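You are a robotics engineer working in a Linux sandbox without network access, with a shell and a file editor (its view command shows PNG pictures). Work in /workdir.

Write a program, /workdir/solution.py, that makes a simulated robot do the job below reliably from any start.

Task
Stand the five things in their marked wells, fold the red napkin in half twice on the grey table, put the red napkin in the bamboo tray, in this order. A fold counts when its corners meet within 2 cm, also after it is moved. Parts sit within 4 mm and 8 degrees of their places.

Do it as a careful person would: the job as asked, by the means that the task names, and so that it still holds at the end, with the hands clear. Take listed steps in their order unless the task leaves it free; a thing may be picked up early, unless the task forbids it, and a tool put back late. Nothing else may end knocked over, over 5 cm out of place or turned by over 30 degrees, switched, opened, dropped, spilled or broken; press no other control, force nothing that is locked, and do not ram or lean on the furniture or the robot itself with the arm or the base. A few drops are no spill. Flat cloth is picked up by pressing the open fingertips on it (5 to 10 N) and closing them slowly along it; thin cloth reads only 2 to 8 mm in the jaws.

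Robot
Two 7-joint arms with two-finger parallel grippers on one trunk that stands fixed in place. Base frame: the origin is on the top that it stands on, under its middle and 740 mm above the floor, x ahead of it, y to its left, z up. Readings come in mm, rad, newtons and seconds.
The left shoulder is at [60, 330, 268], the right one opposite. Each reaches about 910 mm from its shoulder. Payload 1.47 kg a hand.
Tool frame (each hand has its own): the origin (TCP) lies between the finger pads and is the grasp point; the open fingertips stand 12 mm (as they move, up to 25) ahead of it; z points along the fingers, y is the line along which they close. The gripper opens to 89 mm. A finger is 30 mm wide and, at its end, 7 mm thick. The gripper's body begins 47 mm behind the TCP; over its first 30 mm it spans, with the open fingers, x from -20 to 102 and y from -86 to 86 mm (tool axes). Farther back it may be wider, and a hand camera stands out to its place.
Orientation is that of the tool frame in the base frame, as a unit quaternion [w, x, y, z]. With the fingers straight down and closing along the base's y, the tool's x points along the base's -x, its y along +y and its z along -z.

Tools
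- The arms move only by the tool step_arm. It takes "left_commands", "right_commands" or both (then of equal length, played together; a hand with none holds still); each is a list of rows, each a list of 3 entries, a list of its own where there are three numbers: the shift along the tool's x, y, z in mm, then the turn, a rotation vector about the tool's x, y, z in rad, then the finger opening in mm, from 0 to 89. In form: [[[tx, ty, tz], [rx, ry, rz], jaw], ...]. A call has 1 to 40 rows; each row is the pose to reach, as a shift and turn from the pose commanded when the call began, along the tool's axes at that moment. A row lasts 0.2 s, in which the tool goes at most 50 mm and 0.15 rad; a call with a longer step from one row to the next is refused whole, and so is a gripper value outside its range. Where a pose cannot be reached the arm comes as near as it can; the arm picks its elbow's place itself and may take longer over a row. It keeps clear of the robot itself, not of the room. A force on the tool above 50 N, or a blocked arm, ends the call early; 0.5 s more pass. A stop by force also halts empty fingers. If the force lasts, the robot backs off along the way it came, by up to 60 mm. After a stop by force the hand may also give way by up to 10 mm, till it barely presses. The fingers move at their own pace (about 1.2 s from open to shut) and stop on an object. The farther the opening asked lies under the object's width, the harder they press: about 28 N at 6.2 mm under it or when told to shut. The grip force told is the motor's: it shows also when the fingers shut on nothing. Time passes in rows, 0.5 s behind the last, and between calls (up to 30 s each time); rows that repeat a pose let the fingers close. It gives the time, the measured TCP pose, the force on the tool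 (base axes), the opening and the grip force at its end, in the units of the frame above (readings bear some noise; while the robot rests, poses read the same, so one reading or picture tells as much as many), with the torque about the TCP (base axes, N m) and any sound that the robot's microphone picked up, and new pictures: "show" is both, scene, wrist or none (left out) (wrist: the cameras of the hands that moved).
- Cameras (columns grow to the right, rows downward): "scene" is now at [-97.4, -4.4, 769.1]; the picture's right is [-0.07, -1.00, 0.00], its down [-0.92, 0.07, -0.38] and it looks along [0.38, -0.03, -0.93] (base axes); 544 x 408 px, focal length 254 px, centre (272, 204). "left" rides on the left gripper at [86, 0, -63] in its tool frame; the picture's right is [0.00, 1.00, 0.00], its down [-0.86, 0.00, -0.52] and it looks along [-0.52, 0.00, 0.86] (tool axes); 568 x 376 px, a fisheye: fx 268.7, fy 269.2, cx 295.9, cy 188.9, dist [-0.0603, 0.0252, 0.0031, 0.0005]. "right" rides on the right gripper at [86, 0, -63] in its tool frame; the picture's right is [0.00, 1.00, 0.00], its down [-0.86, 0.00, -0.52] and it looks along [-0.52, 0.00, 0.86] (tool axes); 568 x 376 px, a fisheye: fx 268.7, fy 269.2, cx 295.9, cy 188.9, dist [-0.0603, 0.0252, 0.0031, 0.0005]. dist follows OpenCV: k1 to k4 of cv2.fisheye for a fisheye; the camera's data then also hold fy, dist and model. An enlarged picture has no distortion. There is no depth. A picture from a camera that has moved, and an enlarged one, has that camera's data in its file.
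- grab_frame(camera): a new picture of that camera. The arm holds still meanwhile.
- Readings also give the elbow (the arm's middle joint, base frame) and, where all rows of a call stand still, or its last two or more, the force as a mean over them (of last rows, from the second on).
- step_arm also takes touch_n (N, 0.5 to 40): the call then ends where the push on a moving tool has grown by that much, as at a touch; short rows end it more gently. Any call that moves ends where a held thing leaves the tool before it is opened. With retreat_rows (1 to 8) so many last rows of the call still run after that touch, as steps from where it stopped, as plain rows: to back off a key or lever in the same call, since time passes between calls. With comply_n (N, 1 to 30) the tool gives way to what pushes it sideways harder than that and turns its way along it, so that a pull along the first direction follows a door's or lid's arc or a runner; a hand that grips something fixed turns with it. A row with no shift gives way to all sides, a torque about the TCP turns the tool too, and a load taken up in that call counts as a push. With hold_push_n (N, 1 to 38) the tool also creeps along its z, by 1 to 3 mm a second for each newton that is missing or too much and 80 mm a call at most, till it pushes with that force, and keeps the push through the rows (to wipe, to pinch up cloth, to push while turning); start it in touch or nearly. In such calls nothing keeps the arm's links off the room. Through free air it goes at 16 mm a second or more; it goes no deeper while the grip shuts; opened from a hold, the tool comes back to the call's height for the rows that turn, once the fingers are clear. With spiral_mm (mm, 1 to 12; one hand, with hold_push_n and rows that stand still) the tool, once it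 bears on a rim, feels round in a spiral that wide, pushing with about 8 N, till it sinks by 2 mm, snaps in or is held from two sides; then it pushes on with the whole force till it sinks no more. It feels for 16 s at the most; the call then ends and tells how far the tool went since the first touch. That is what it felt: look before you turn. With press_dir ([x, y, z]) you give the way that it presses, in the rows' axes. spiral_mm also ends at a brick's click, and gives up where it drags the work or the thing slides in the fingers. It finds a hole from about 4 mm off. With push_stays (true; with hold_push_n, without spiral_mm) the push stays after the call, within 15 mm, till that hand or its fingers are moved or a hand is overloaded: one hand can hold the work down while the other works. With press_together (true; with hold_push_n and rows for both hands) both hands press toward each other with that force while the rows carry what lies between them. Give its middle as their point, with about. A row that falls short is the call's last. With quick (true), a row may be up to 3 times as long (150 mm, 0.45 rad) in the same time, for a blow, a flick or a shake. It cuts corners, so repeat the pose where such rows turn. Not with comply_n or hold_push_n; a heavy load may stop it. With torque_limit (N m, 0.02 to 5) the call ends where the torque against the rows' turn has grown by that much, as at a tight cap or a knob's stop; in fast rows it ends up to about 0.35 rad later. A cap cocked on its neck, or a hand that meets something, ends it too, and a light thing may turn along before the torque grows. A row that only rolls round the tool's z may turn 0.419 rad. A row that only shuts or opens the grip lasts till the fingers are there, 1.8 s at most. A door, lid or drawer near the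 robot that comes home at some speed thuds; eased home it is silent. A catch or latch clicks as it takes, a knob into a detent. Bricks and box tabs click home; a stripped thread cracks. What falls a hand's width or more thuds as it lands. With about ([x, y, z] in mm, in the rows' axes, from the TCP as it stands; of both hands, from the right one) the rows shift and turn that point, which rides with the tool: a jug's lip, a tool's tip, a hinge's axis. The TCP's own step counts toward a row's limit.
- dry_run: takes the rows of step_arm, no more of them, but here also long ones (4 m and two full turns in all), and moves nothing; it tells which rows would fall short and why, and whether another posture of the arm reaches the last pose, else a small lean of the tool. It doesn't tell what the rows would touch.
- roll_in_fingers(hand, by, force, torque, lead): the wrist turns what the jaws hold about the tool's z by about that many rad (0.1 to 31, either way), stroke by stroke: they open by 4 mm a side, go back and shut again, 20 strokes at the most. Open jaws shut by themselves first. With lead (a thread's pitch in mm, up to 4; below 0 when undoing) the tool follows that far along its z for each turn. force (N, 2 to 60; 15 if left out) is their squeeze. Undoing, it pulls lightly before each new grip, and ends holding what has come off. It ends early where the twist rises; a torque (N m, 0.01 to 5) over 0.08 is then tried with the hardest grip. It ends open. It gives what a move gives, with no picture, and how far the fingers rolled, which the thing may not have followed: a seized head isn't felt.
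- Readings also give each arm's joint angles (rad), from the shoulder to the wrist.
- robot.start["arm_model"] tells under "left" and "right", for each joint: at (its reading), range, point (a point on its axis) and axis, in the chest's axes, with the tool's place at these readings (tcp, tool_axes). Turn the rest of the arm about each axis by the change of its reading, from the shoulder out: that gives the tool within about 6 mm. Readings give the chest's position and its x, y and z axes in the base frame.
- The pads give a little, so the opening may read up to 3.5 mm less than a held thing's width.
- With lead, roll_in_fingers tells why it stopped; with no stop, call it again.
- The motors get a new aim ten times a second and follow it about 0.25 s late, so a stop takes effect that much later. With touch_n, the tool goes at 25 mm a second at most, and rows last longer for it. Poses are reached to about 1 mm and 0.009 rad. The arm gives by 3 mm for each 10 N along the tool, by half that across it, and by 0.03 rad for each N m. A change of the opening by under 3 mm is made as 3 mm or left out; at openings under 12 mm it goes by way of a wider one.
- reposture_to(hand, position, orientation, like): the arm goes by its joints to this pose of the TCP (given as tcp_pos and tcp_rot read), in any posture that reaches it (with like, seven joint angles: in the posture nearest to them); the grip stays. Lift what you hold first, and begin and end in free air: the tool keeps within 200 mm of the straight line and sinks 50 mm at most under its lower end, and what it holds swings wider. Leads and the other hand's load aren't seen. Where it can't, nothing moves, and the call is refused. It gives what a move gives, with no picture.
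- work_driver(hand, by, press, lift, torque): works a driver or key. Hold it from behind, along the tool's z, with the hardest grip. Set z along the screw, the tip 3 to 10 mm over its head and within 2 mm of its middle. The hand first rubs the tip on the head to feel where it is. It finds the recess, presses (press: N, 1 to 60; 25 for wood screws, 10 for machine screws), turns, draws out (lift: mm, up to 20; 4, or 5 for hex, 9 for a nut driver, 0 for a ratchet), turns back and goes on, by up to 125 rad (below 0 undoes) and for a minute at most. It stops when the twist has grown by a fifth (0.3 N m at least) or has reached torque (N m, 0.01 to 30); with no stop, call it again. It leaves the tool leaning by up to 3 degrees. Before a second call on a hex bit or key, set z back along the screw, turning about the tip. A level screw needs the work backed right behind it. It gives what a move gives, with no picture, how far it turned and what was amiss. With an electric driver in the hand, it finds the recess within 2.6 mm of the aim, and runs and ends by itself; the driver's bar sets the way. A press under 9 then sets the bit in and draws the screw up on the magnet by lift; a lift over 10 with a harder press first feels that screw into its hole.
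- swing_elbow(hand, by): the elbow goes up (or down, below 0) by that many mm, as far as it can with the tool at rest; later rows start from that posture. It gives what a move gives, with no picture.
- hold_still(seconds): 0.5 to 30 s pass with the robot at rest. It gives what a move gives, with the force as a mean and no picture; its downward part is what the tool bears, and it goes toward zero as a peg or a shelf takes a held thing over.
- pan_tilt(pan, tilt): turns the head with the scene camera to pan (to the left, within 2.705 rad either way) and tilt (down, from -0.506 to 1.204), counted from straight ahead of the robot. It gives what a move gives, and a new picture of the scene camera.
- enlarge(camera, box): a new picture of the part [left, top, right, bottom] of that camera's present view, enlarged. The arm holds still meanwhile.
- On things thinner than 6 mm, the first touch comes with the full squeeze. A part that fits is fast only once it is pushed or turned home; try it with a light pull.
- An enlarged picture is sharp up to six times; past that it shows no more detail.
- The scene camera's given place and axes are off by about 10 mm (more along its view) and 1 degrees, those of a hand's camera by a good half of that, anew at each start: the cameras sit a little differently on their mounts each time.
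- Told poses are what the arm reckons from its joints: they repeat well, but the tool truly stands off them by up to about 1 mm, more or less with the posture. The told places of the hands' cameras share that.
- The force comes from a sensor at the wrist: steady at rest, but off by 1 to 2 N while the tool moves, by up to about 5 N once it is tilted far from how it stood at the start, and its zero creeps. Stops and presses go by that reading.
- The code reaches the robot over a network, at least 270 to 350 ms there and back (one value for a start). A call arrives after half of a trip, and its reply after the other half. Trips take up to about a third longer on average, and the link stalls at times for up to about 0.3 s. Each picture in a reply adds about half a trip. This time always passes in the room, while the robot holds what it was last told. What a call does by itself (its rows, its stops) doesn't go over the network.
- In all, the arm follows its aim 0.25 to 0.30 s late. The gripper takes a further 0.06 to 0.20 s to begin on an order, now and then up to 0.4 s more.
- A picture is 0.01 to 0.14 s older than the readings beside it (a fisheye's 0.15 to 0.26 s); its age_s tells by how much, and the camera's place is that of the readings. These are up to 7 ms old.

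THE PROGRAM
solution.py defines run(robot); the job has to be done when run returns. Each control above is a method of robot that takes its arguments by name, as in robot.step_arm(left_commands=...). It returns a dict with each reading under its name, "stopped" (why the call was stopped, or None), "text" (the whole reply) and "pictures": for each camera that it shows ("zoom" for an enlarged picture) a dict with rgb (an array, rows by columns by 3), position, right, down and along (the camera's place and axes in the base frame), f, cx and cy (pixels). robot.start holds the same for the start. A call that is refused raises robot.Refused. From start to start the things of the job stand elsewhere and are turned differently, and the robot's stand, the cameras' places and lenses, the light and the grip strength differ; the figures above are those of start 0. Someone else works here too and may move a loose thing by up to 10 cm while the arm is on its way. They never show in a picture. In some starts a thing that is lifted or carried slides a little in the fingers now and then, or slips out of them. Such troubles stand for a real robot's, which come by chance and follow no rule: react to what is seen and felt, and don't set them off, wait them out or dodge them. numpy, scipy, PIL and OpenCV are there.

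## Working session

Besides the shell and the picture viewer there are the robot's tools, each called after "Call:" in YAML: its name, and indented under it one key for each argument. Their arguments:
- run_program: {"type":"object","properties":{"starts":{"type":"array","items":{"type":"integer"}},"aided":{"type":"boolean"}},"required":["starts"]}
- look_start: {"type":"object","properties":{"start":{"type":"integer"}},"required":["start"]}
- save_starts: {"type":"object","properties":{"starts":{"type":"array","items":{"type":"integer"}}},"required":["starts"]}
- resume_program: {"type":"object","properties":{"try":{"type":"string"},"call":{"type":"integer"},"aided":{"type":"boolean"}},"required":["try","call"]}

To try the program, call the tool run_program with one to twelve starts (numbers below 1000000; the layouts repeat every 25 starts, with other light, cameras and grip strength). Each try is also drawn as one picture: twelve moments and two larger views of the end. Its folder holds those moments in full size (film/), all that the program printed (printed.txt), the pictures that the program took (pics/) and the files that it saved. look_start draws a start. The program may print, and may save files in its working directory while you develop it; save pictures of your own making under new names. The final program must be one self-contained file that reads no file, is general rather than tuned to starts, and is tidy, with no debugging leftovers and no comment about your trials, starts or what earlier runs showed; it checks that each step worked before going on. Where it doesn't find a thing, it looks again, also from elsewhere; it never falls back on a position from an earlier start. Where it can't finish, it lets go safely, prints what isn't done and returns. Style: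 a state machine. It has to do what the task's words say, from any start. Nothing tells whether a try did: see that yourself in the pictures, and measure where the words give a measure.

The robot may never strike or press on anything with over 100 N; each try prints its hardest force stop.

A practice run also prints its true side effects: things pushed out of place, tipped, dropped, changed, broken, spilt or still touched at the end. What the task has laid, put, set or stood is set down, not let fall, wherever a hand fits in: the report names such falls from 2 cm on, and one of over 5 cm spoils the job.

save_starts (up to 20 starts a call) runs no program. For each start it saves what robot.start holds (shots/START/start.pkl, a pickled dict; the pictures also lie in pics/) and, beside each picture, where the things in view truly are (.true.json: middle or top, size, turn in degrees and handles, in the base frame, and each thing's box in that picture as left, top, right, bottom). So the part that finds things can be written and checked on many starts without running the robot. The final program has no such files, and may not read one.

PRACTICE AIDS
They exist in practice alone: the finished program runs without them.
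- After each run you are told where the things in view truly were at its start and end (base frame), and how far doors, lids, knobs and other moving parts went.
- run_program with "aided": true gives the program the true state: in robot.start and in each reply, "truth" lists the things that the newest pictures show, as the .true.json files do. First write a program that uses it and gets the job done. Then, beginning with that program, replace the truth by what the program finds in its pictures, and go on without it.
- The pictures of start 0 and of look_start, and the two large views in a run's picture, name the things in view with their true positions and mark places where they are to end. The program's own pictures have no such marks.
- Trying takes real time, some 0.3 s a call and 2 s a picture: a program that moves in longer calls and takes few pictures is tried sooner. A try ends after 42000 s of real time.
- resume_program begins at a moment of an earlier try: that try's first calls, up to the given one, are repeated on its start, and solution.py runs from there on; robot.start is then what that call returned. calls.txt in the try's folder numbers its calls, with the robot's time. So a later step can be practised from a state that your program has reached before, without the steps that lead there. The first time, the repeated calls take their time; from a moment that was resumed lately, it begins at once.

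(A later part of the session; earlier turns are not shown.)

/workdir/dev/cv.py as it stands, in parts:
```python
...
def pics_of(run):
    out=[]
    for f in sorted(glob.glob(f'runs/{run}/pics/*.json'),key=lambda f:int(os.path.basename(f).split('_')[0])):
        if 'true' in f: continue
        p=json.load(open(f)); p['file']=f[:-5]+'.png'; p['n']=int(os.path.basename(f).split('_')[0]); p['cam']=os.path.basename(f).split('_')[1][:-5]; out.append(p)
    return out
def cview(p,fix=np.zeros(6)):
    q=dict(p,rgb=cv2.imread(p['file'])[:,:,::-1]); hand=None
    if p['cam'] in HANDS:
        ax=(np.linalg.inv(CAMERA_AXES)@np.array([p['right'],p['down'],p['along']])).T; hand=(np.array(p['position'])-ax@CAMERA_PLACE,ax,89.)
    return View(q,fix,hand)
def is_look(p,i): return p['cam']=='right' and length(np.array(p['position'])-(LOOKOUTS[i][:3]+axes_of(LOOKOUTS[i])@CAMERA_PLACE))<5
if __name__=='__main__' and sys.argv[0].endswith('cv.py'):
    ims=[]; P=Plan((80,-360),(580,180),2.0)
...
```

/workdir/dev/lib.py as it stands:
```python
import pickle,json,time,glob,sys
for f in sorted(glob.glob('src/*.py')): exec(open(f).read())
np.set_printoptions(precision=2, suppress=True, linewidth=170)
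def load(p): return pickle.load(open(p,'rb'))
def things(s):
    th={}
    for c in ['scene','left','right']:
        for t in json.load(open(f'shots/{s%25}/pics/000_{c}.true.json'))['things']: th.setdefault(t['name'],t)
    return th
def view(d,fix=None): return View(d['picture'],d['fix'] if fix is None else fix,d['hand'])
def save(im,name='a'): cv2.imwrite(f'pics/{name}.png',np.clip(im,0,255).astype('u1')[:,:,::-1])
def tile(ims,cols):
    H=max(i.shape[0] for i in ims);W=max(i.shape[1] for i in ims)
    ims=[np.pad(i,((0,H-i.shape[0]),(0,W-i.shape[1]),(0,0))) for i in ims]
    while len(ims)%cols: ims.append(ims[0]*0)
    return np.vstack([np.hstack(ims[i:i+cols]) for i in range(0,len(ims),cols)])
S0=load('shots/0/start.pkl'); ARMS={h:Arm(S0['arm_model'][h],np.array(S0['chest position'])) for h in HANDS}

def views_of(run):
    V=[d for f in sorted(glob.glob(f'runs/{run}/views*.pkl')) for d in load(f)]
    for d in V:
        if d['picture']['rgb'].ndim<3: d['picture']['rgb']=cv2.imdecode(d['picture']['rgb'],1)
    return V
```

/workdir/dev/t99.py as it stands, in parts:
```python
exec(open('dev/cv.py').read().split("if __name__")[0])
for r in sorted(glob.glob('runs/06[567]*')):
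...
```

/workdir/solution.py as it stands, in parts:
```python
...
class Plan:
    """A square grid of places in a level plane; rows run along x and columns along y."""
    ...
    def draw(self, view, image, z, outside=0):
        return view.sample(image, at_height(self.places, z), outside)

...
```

View /workdir/pics/b.png

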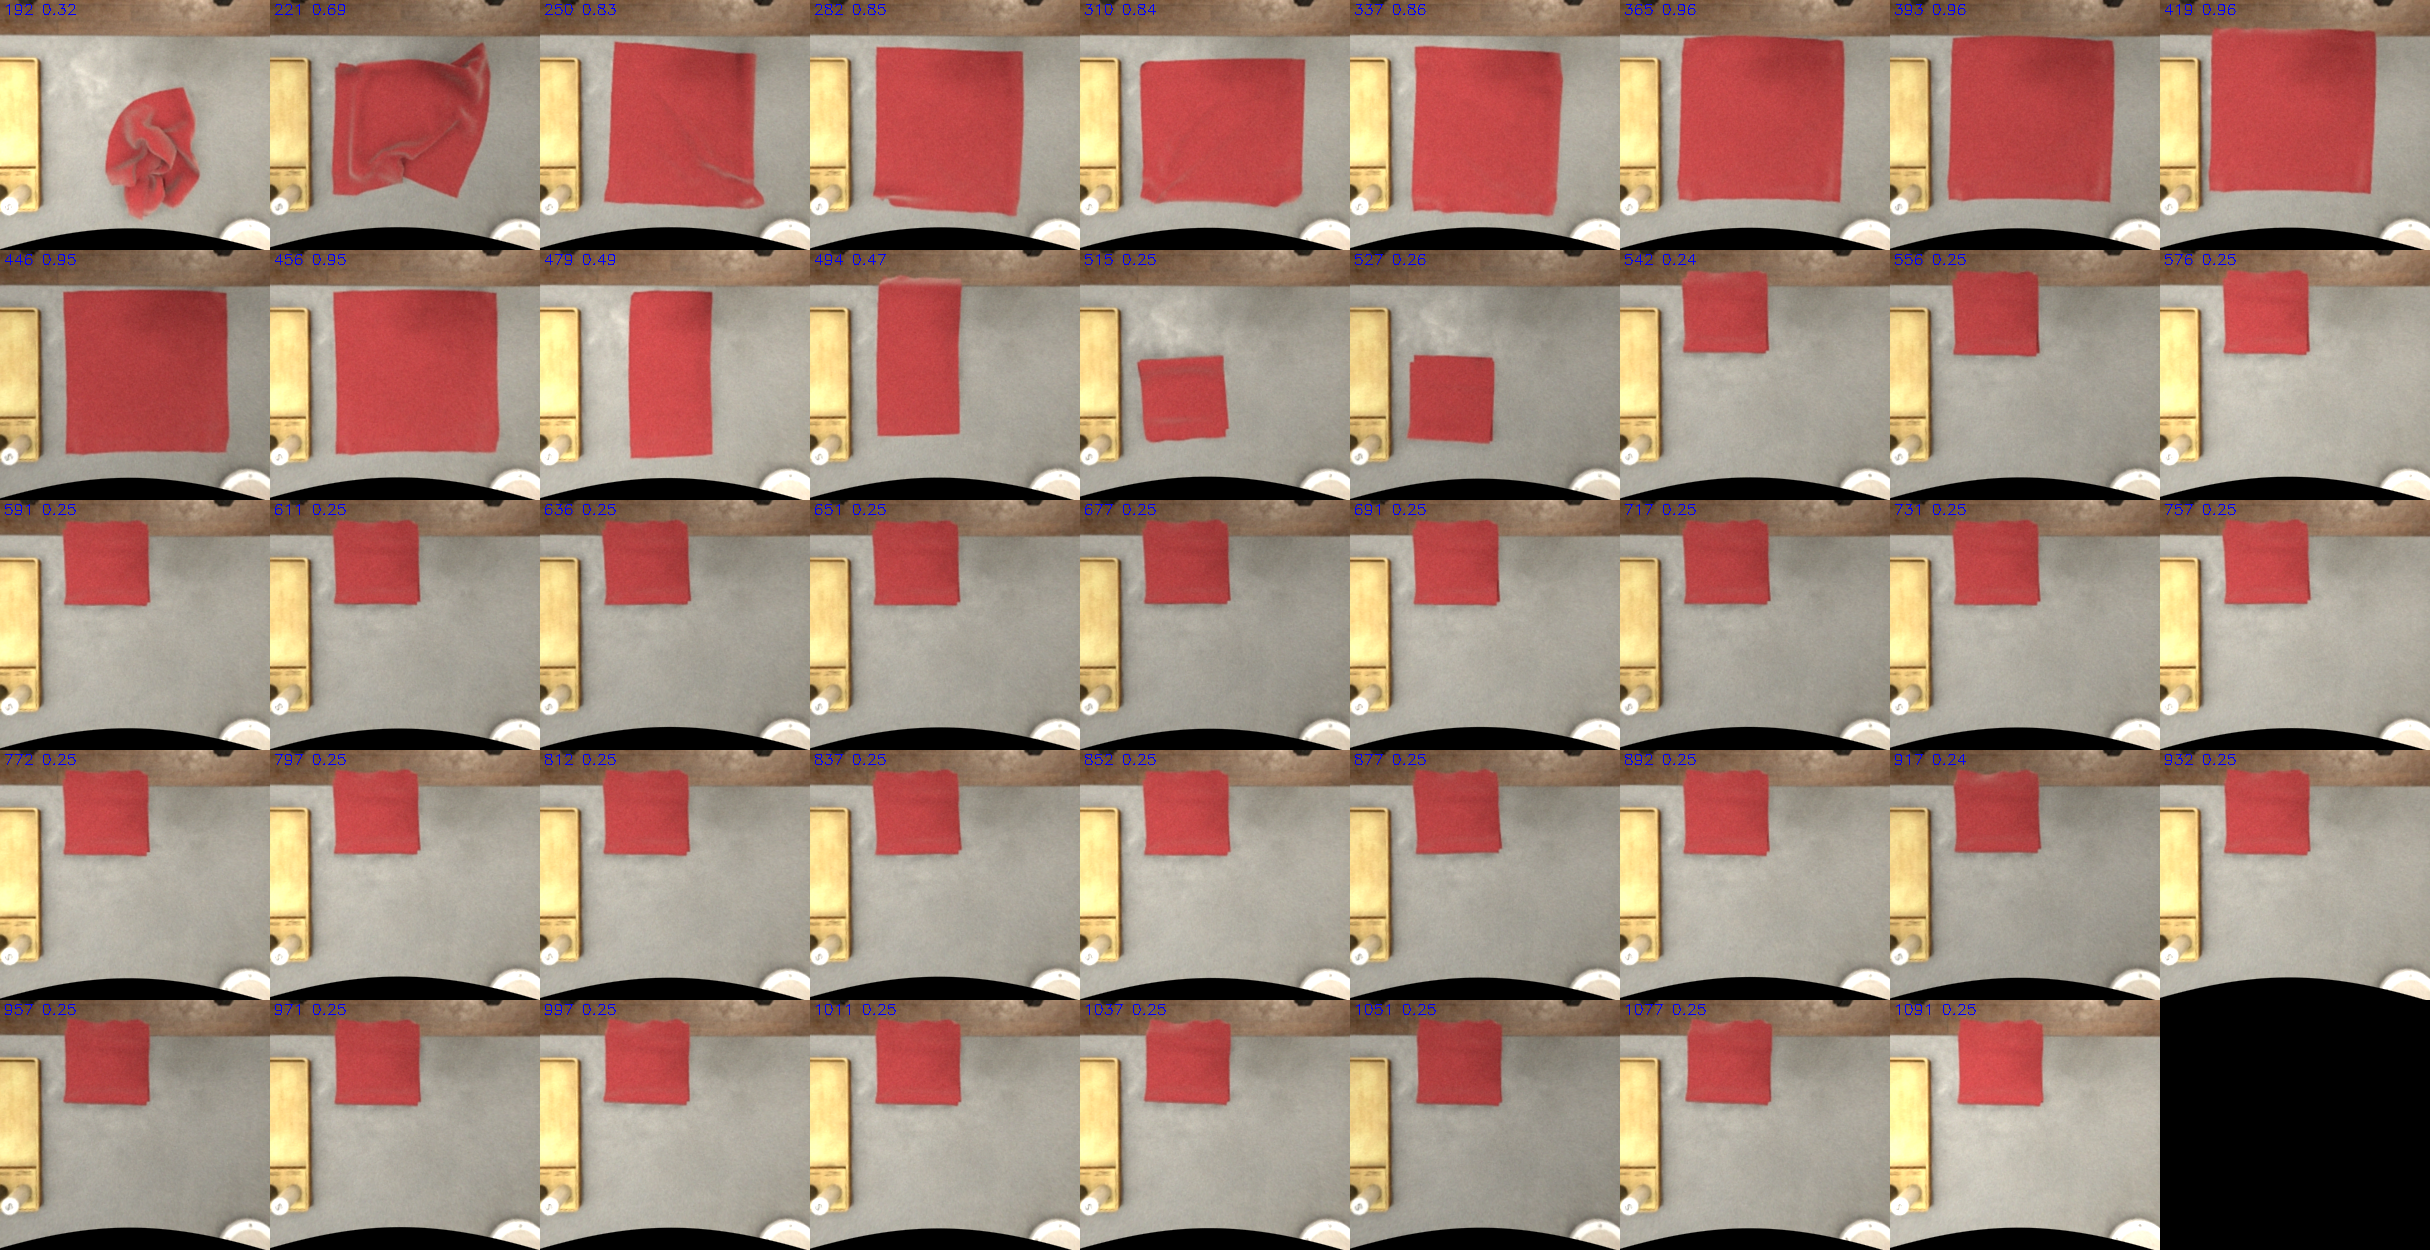

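View /workdir/pics/a.png

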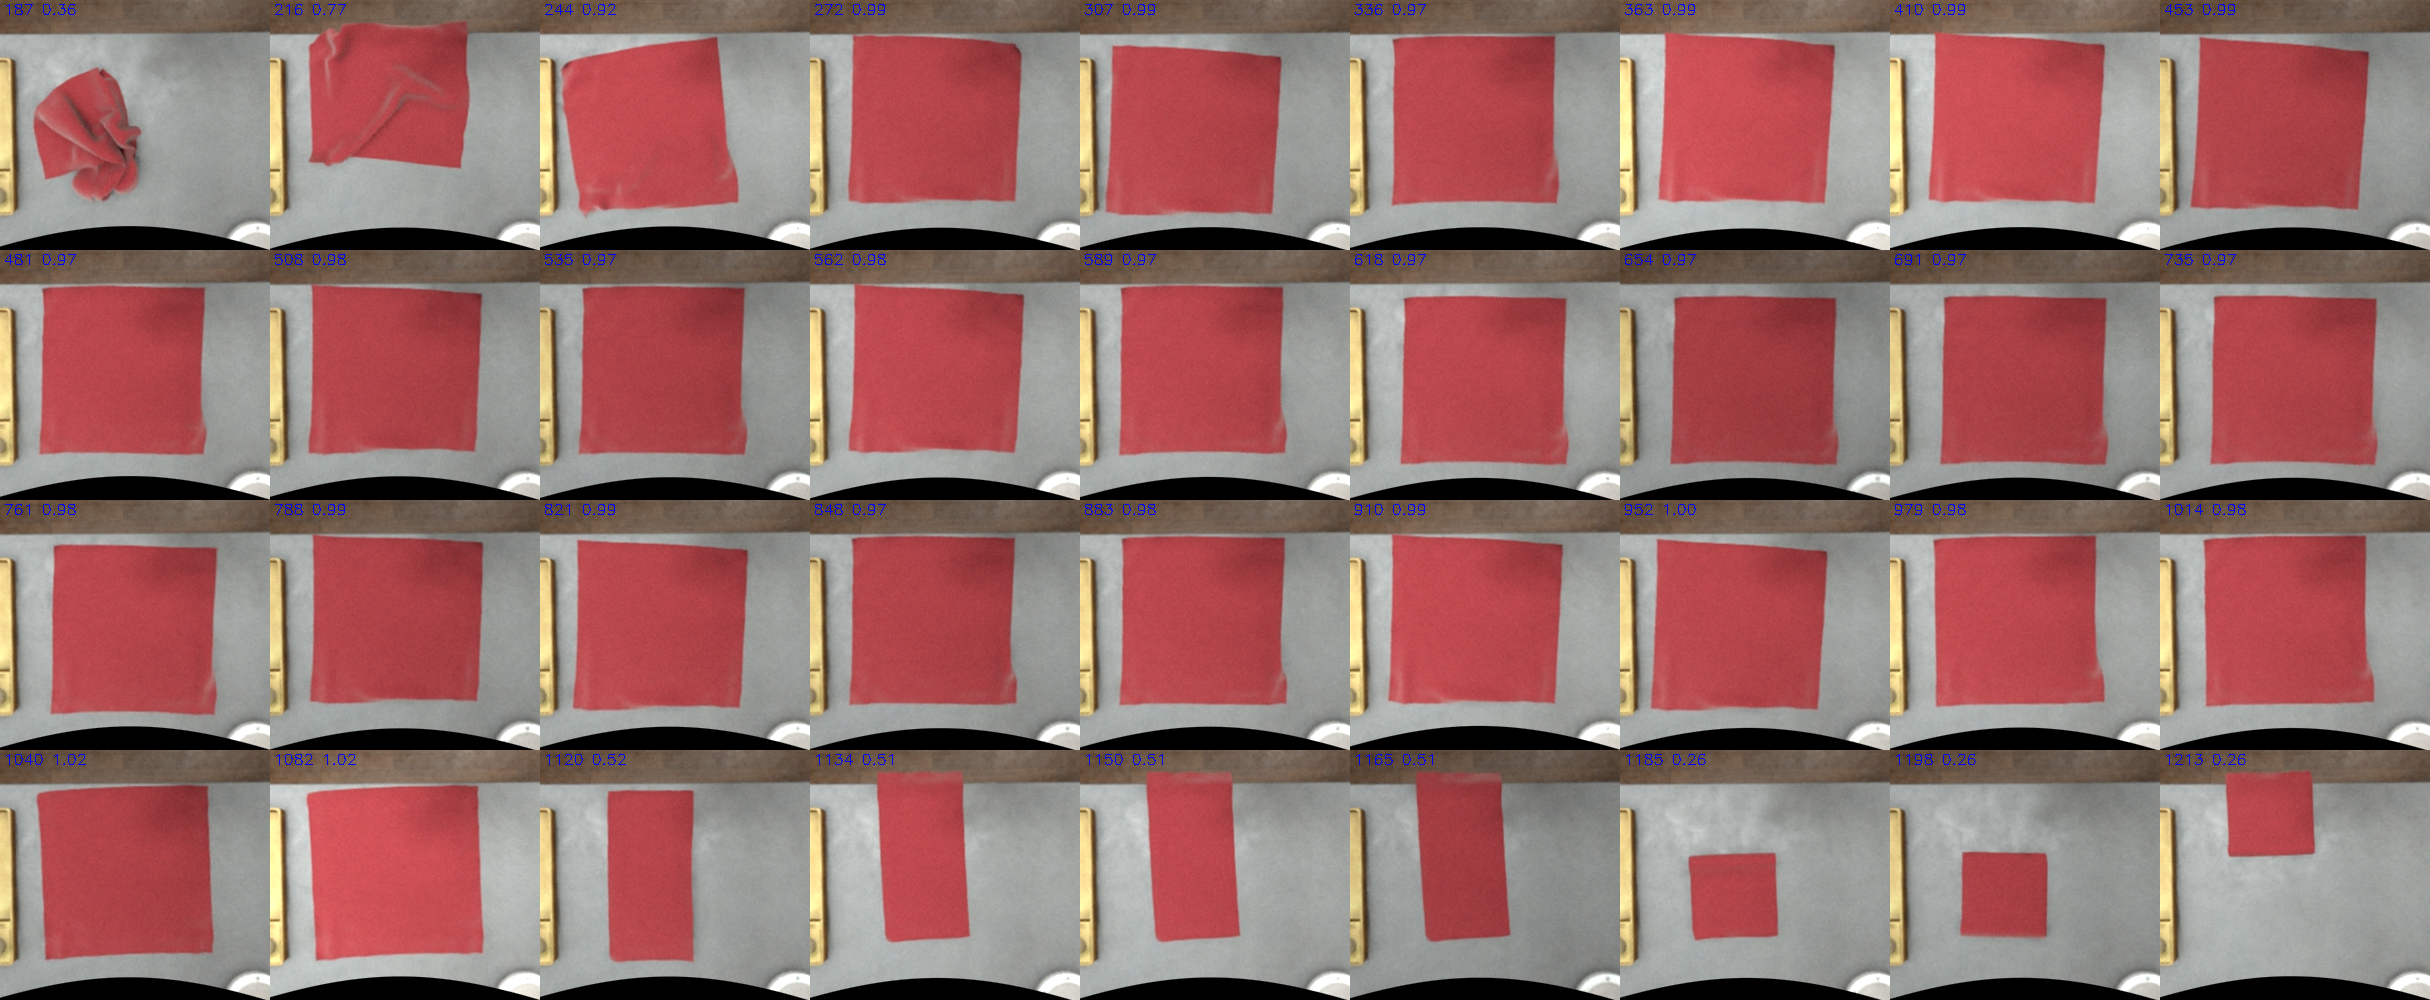

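```bash
cd /workdir; python3 - <<'E'
exec(open('dev/cv.py').read().split("if __name__")[0])
ims=[]
for s in range(107,119):
    p=[p for p in pics_of(f'068_start{s}') if p['cam']=='right'][-1]
    v=cview(p); P=Plan((130,-160),(560,420),1.25) if s==114 else Plan((130,60),(480,420),0.8)
    im=np.clip(P.draw(v,v.rgb,8.0)[::-1,::-1]*1.15,0,255).astype('u1').copy()
    cv2.putText(im,str(s),(3,22),0,0.8,(0,0,255),2); ims.append(im)
save(tile(ims,4))
E
cmp solution.py runs/068_start118/solution.py && echo same; grep -nE "open\(|pickle|imwrite|truth|TODO|debug" solution.py; grep -n "^import\|^from\|print(" solution.py
```

```text
same
1047:def lies_open(outline, tips, stroked, slack):
1949:        if not self.ironed and lies_open(self.outline, self.tips, self.stroked, slack + 6):
1951:        return self.fold_once if lies_open(self.outline, self.tips, self.stroked, slack) else self.spread
1:from collections import Counter
2:from dataclasses import dataclass, replace
3:from functools import lru_cache
4:from itertools import combinations, islice, permutations, product
6:import cv2
7:import numpy as np
8:from scipy.optimize import least_squares
9:from scipy.spatial.transform import Rotation
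1564:                print("Trouble:", trouble)
1573:        print("Not done: " + "; ".join(undone) + "." if undone else "The job is done.")
1605:            print("Trouble:", trouble)
```

View /workdir/pics/a.png

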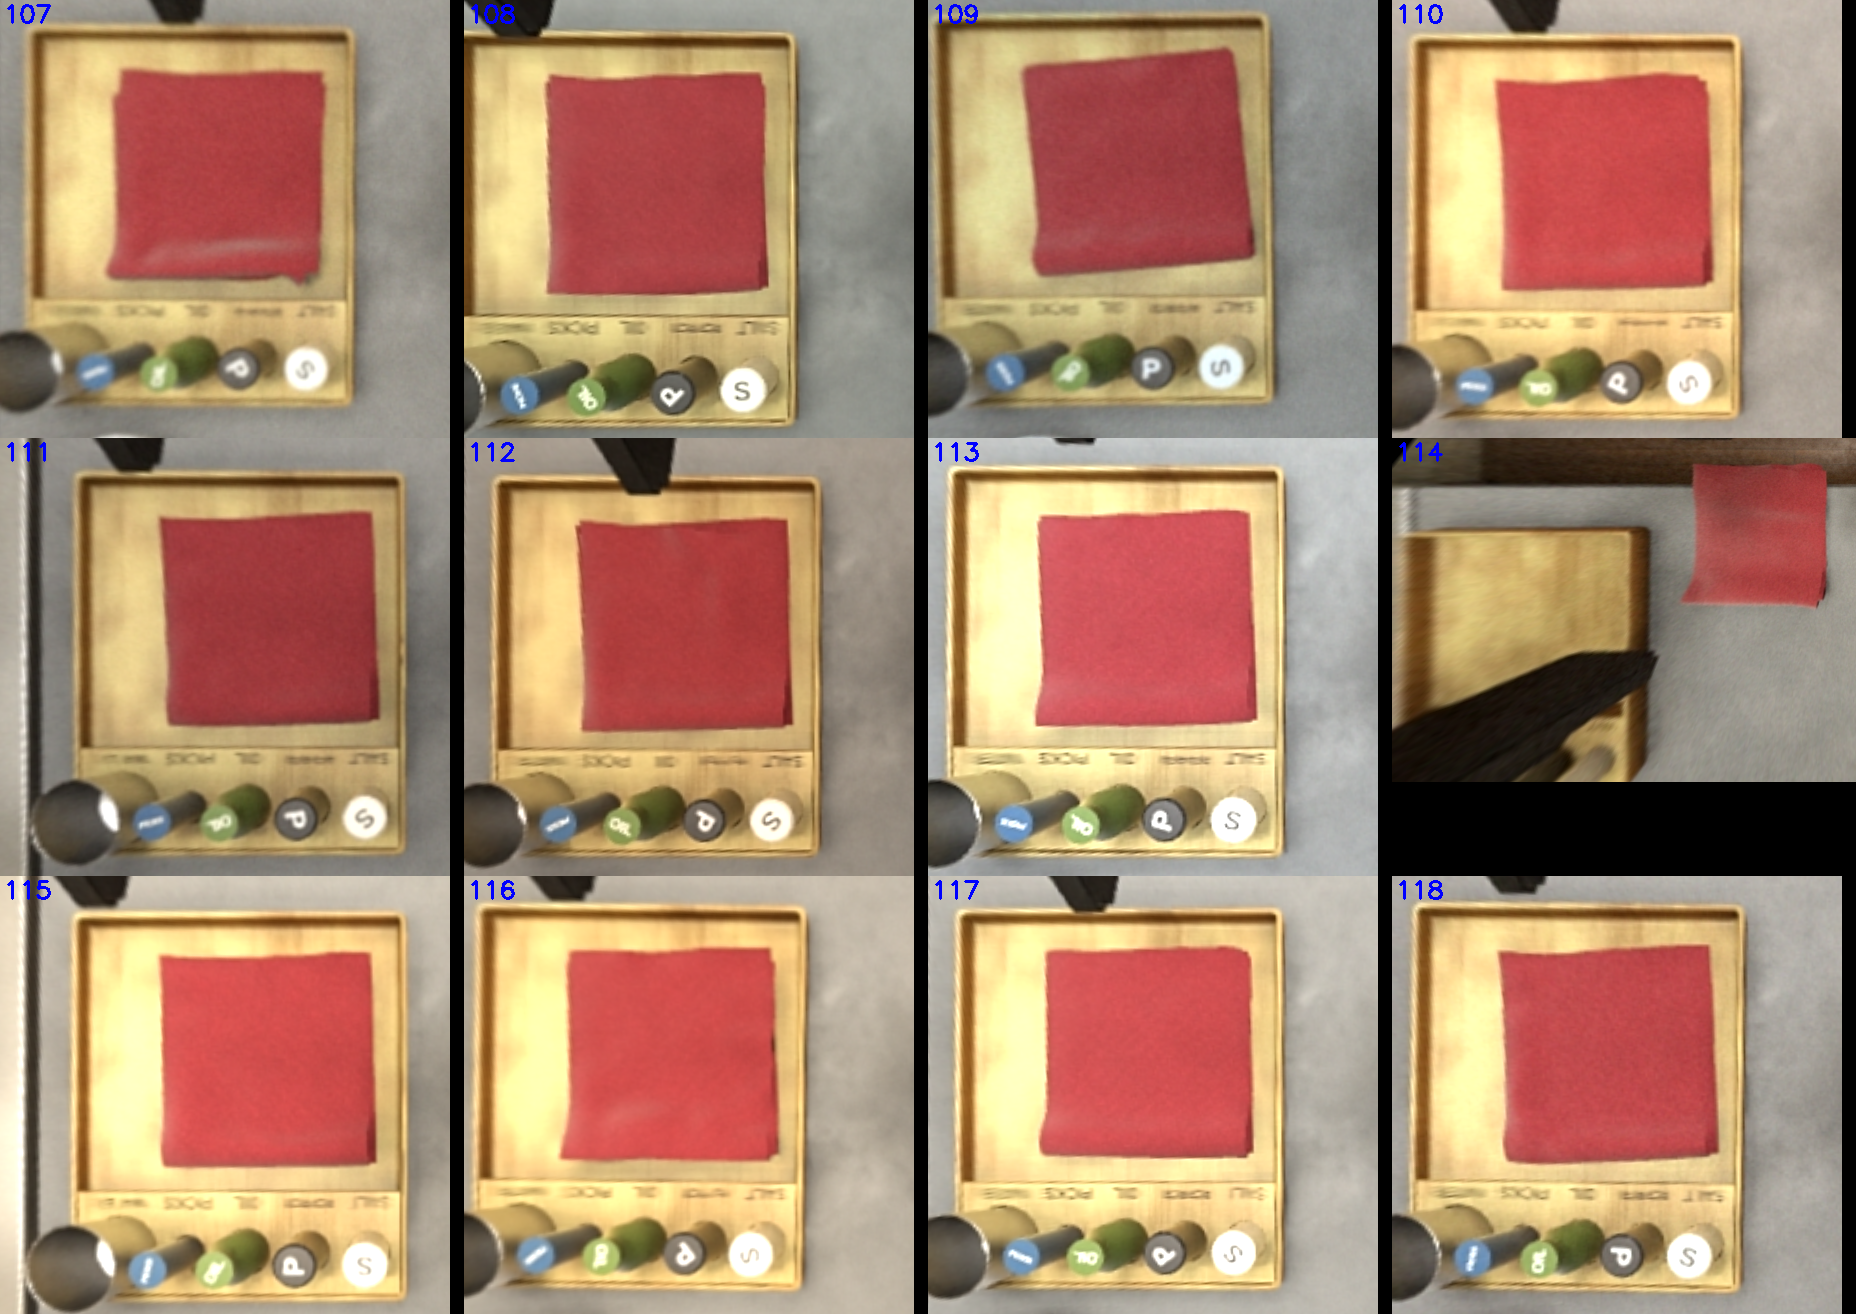

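View /workdir/runs/068_start116/film.png

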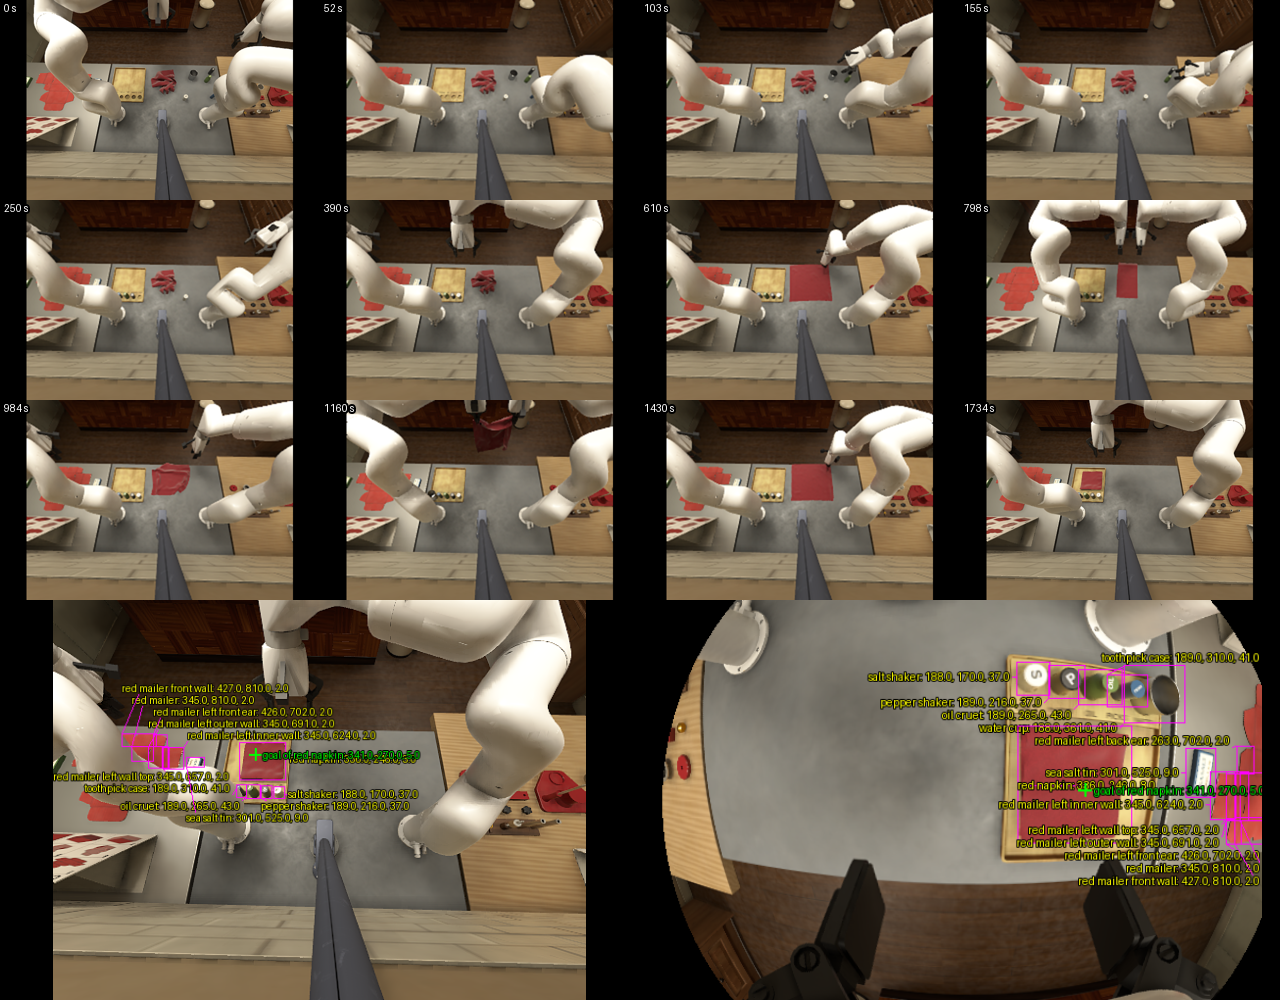

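```bash
cd /workdir; python3 - <<'E'
exec(open('dev/cv.py').read().split("if __name__")[0])
ims=[]
for s in (116,110):
    for p in pics_of(f'068_start{s}'):
        if is_look(p,0) and p['n']<330:
            im=cv2.imread(p['file'])[:,:,::-1].copy(); cv2.putText(im,f"{s} {p['n']}",(3,22),0,0.8,(0,255,255),2); ims.append(im)
save(tile(ims,4))
E
```

```text
(no output)
```

View /workdir/pics/a.png

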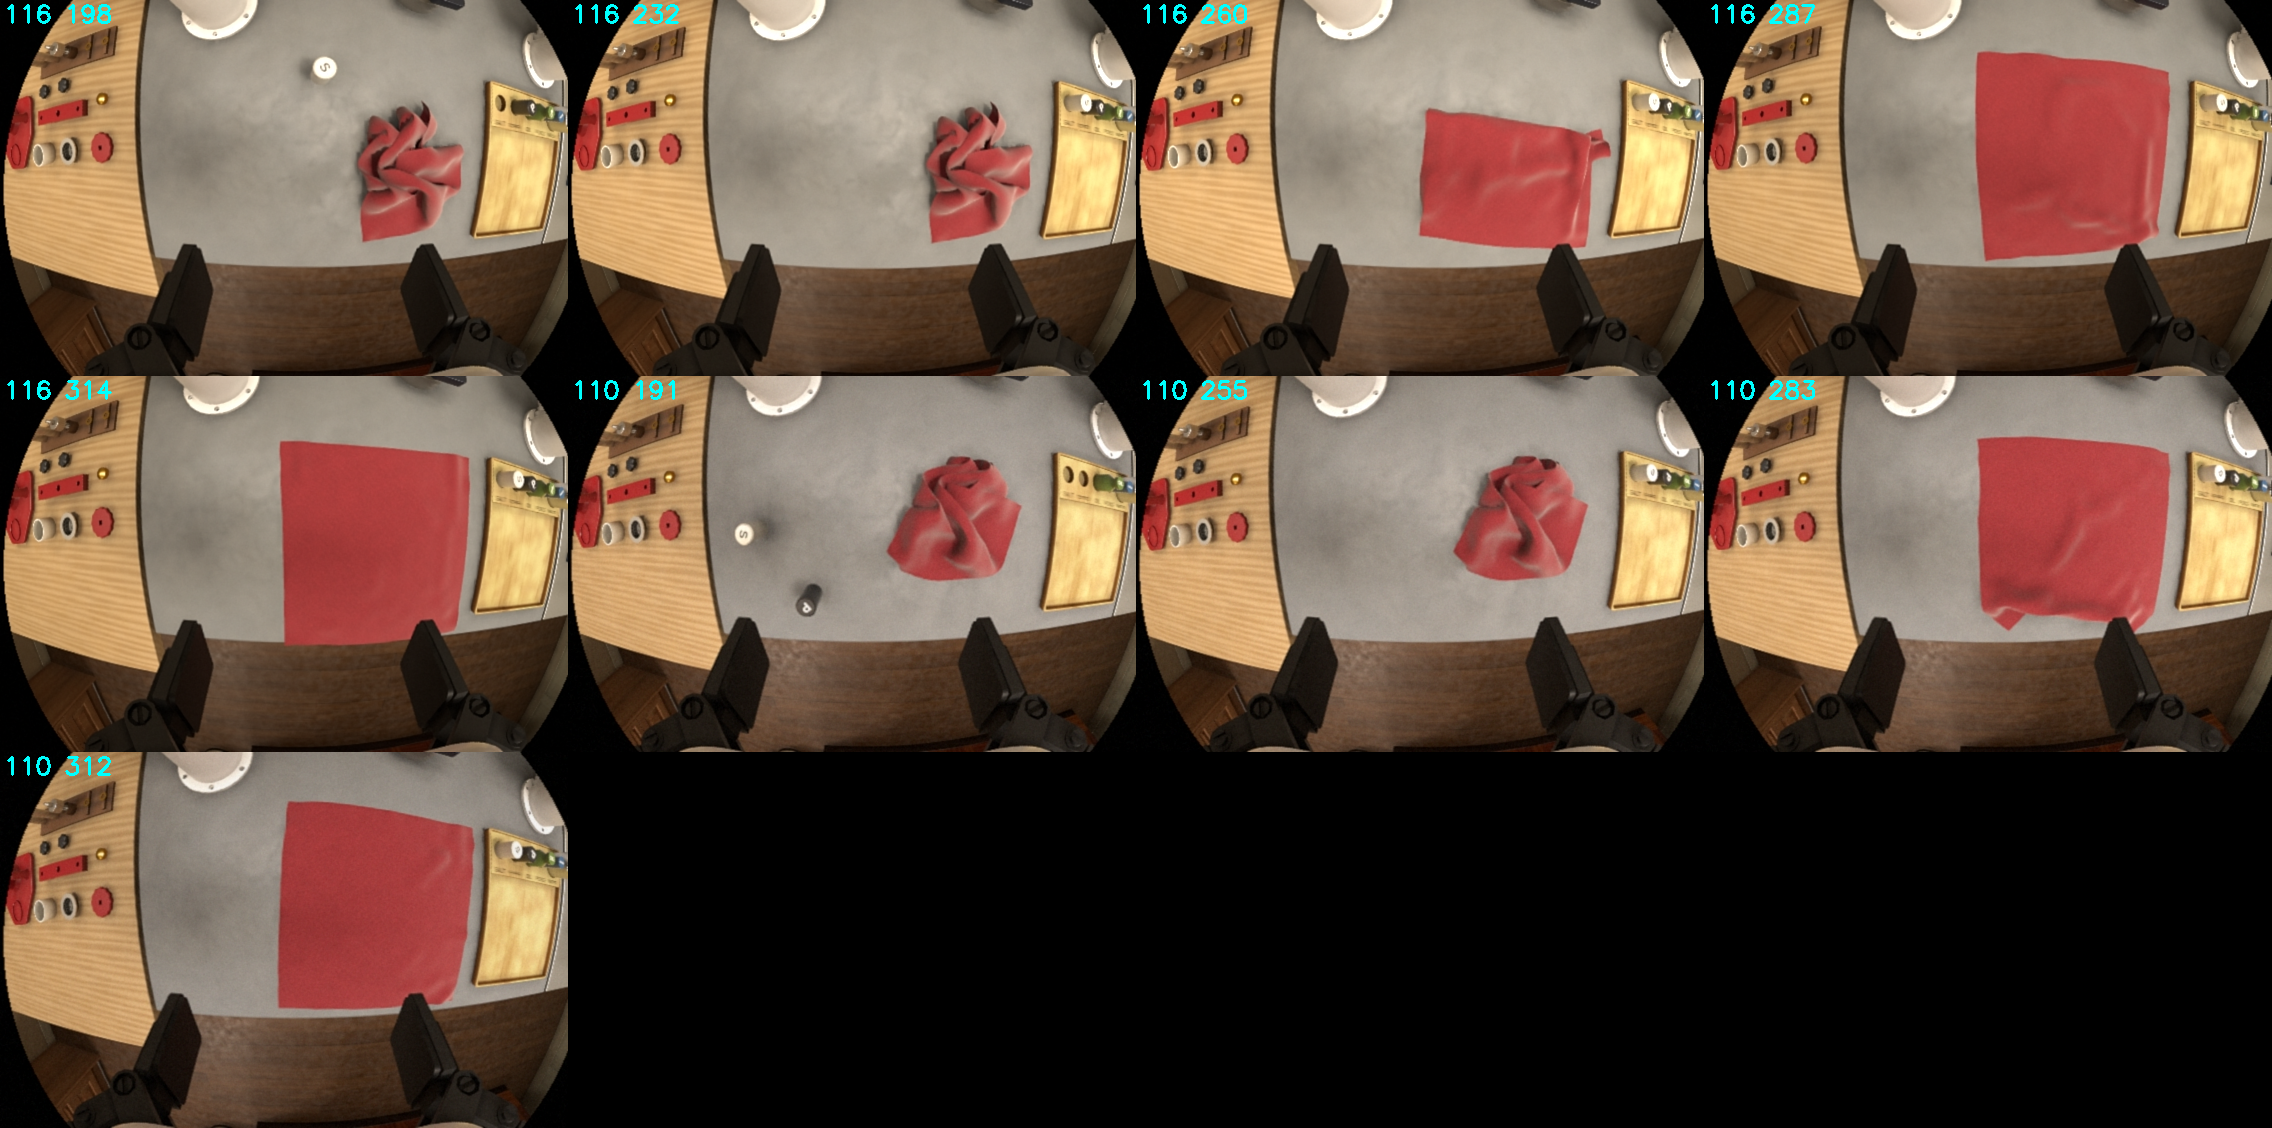

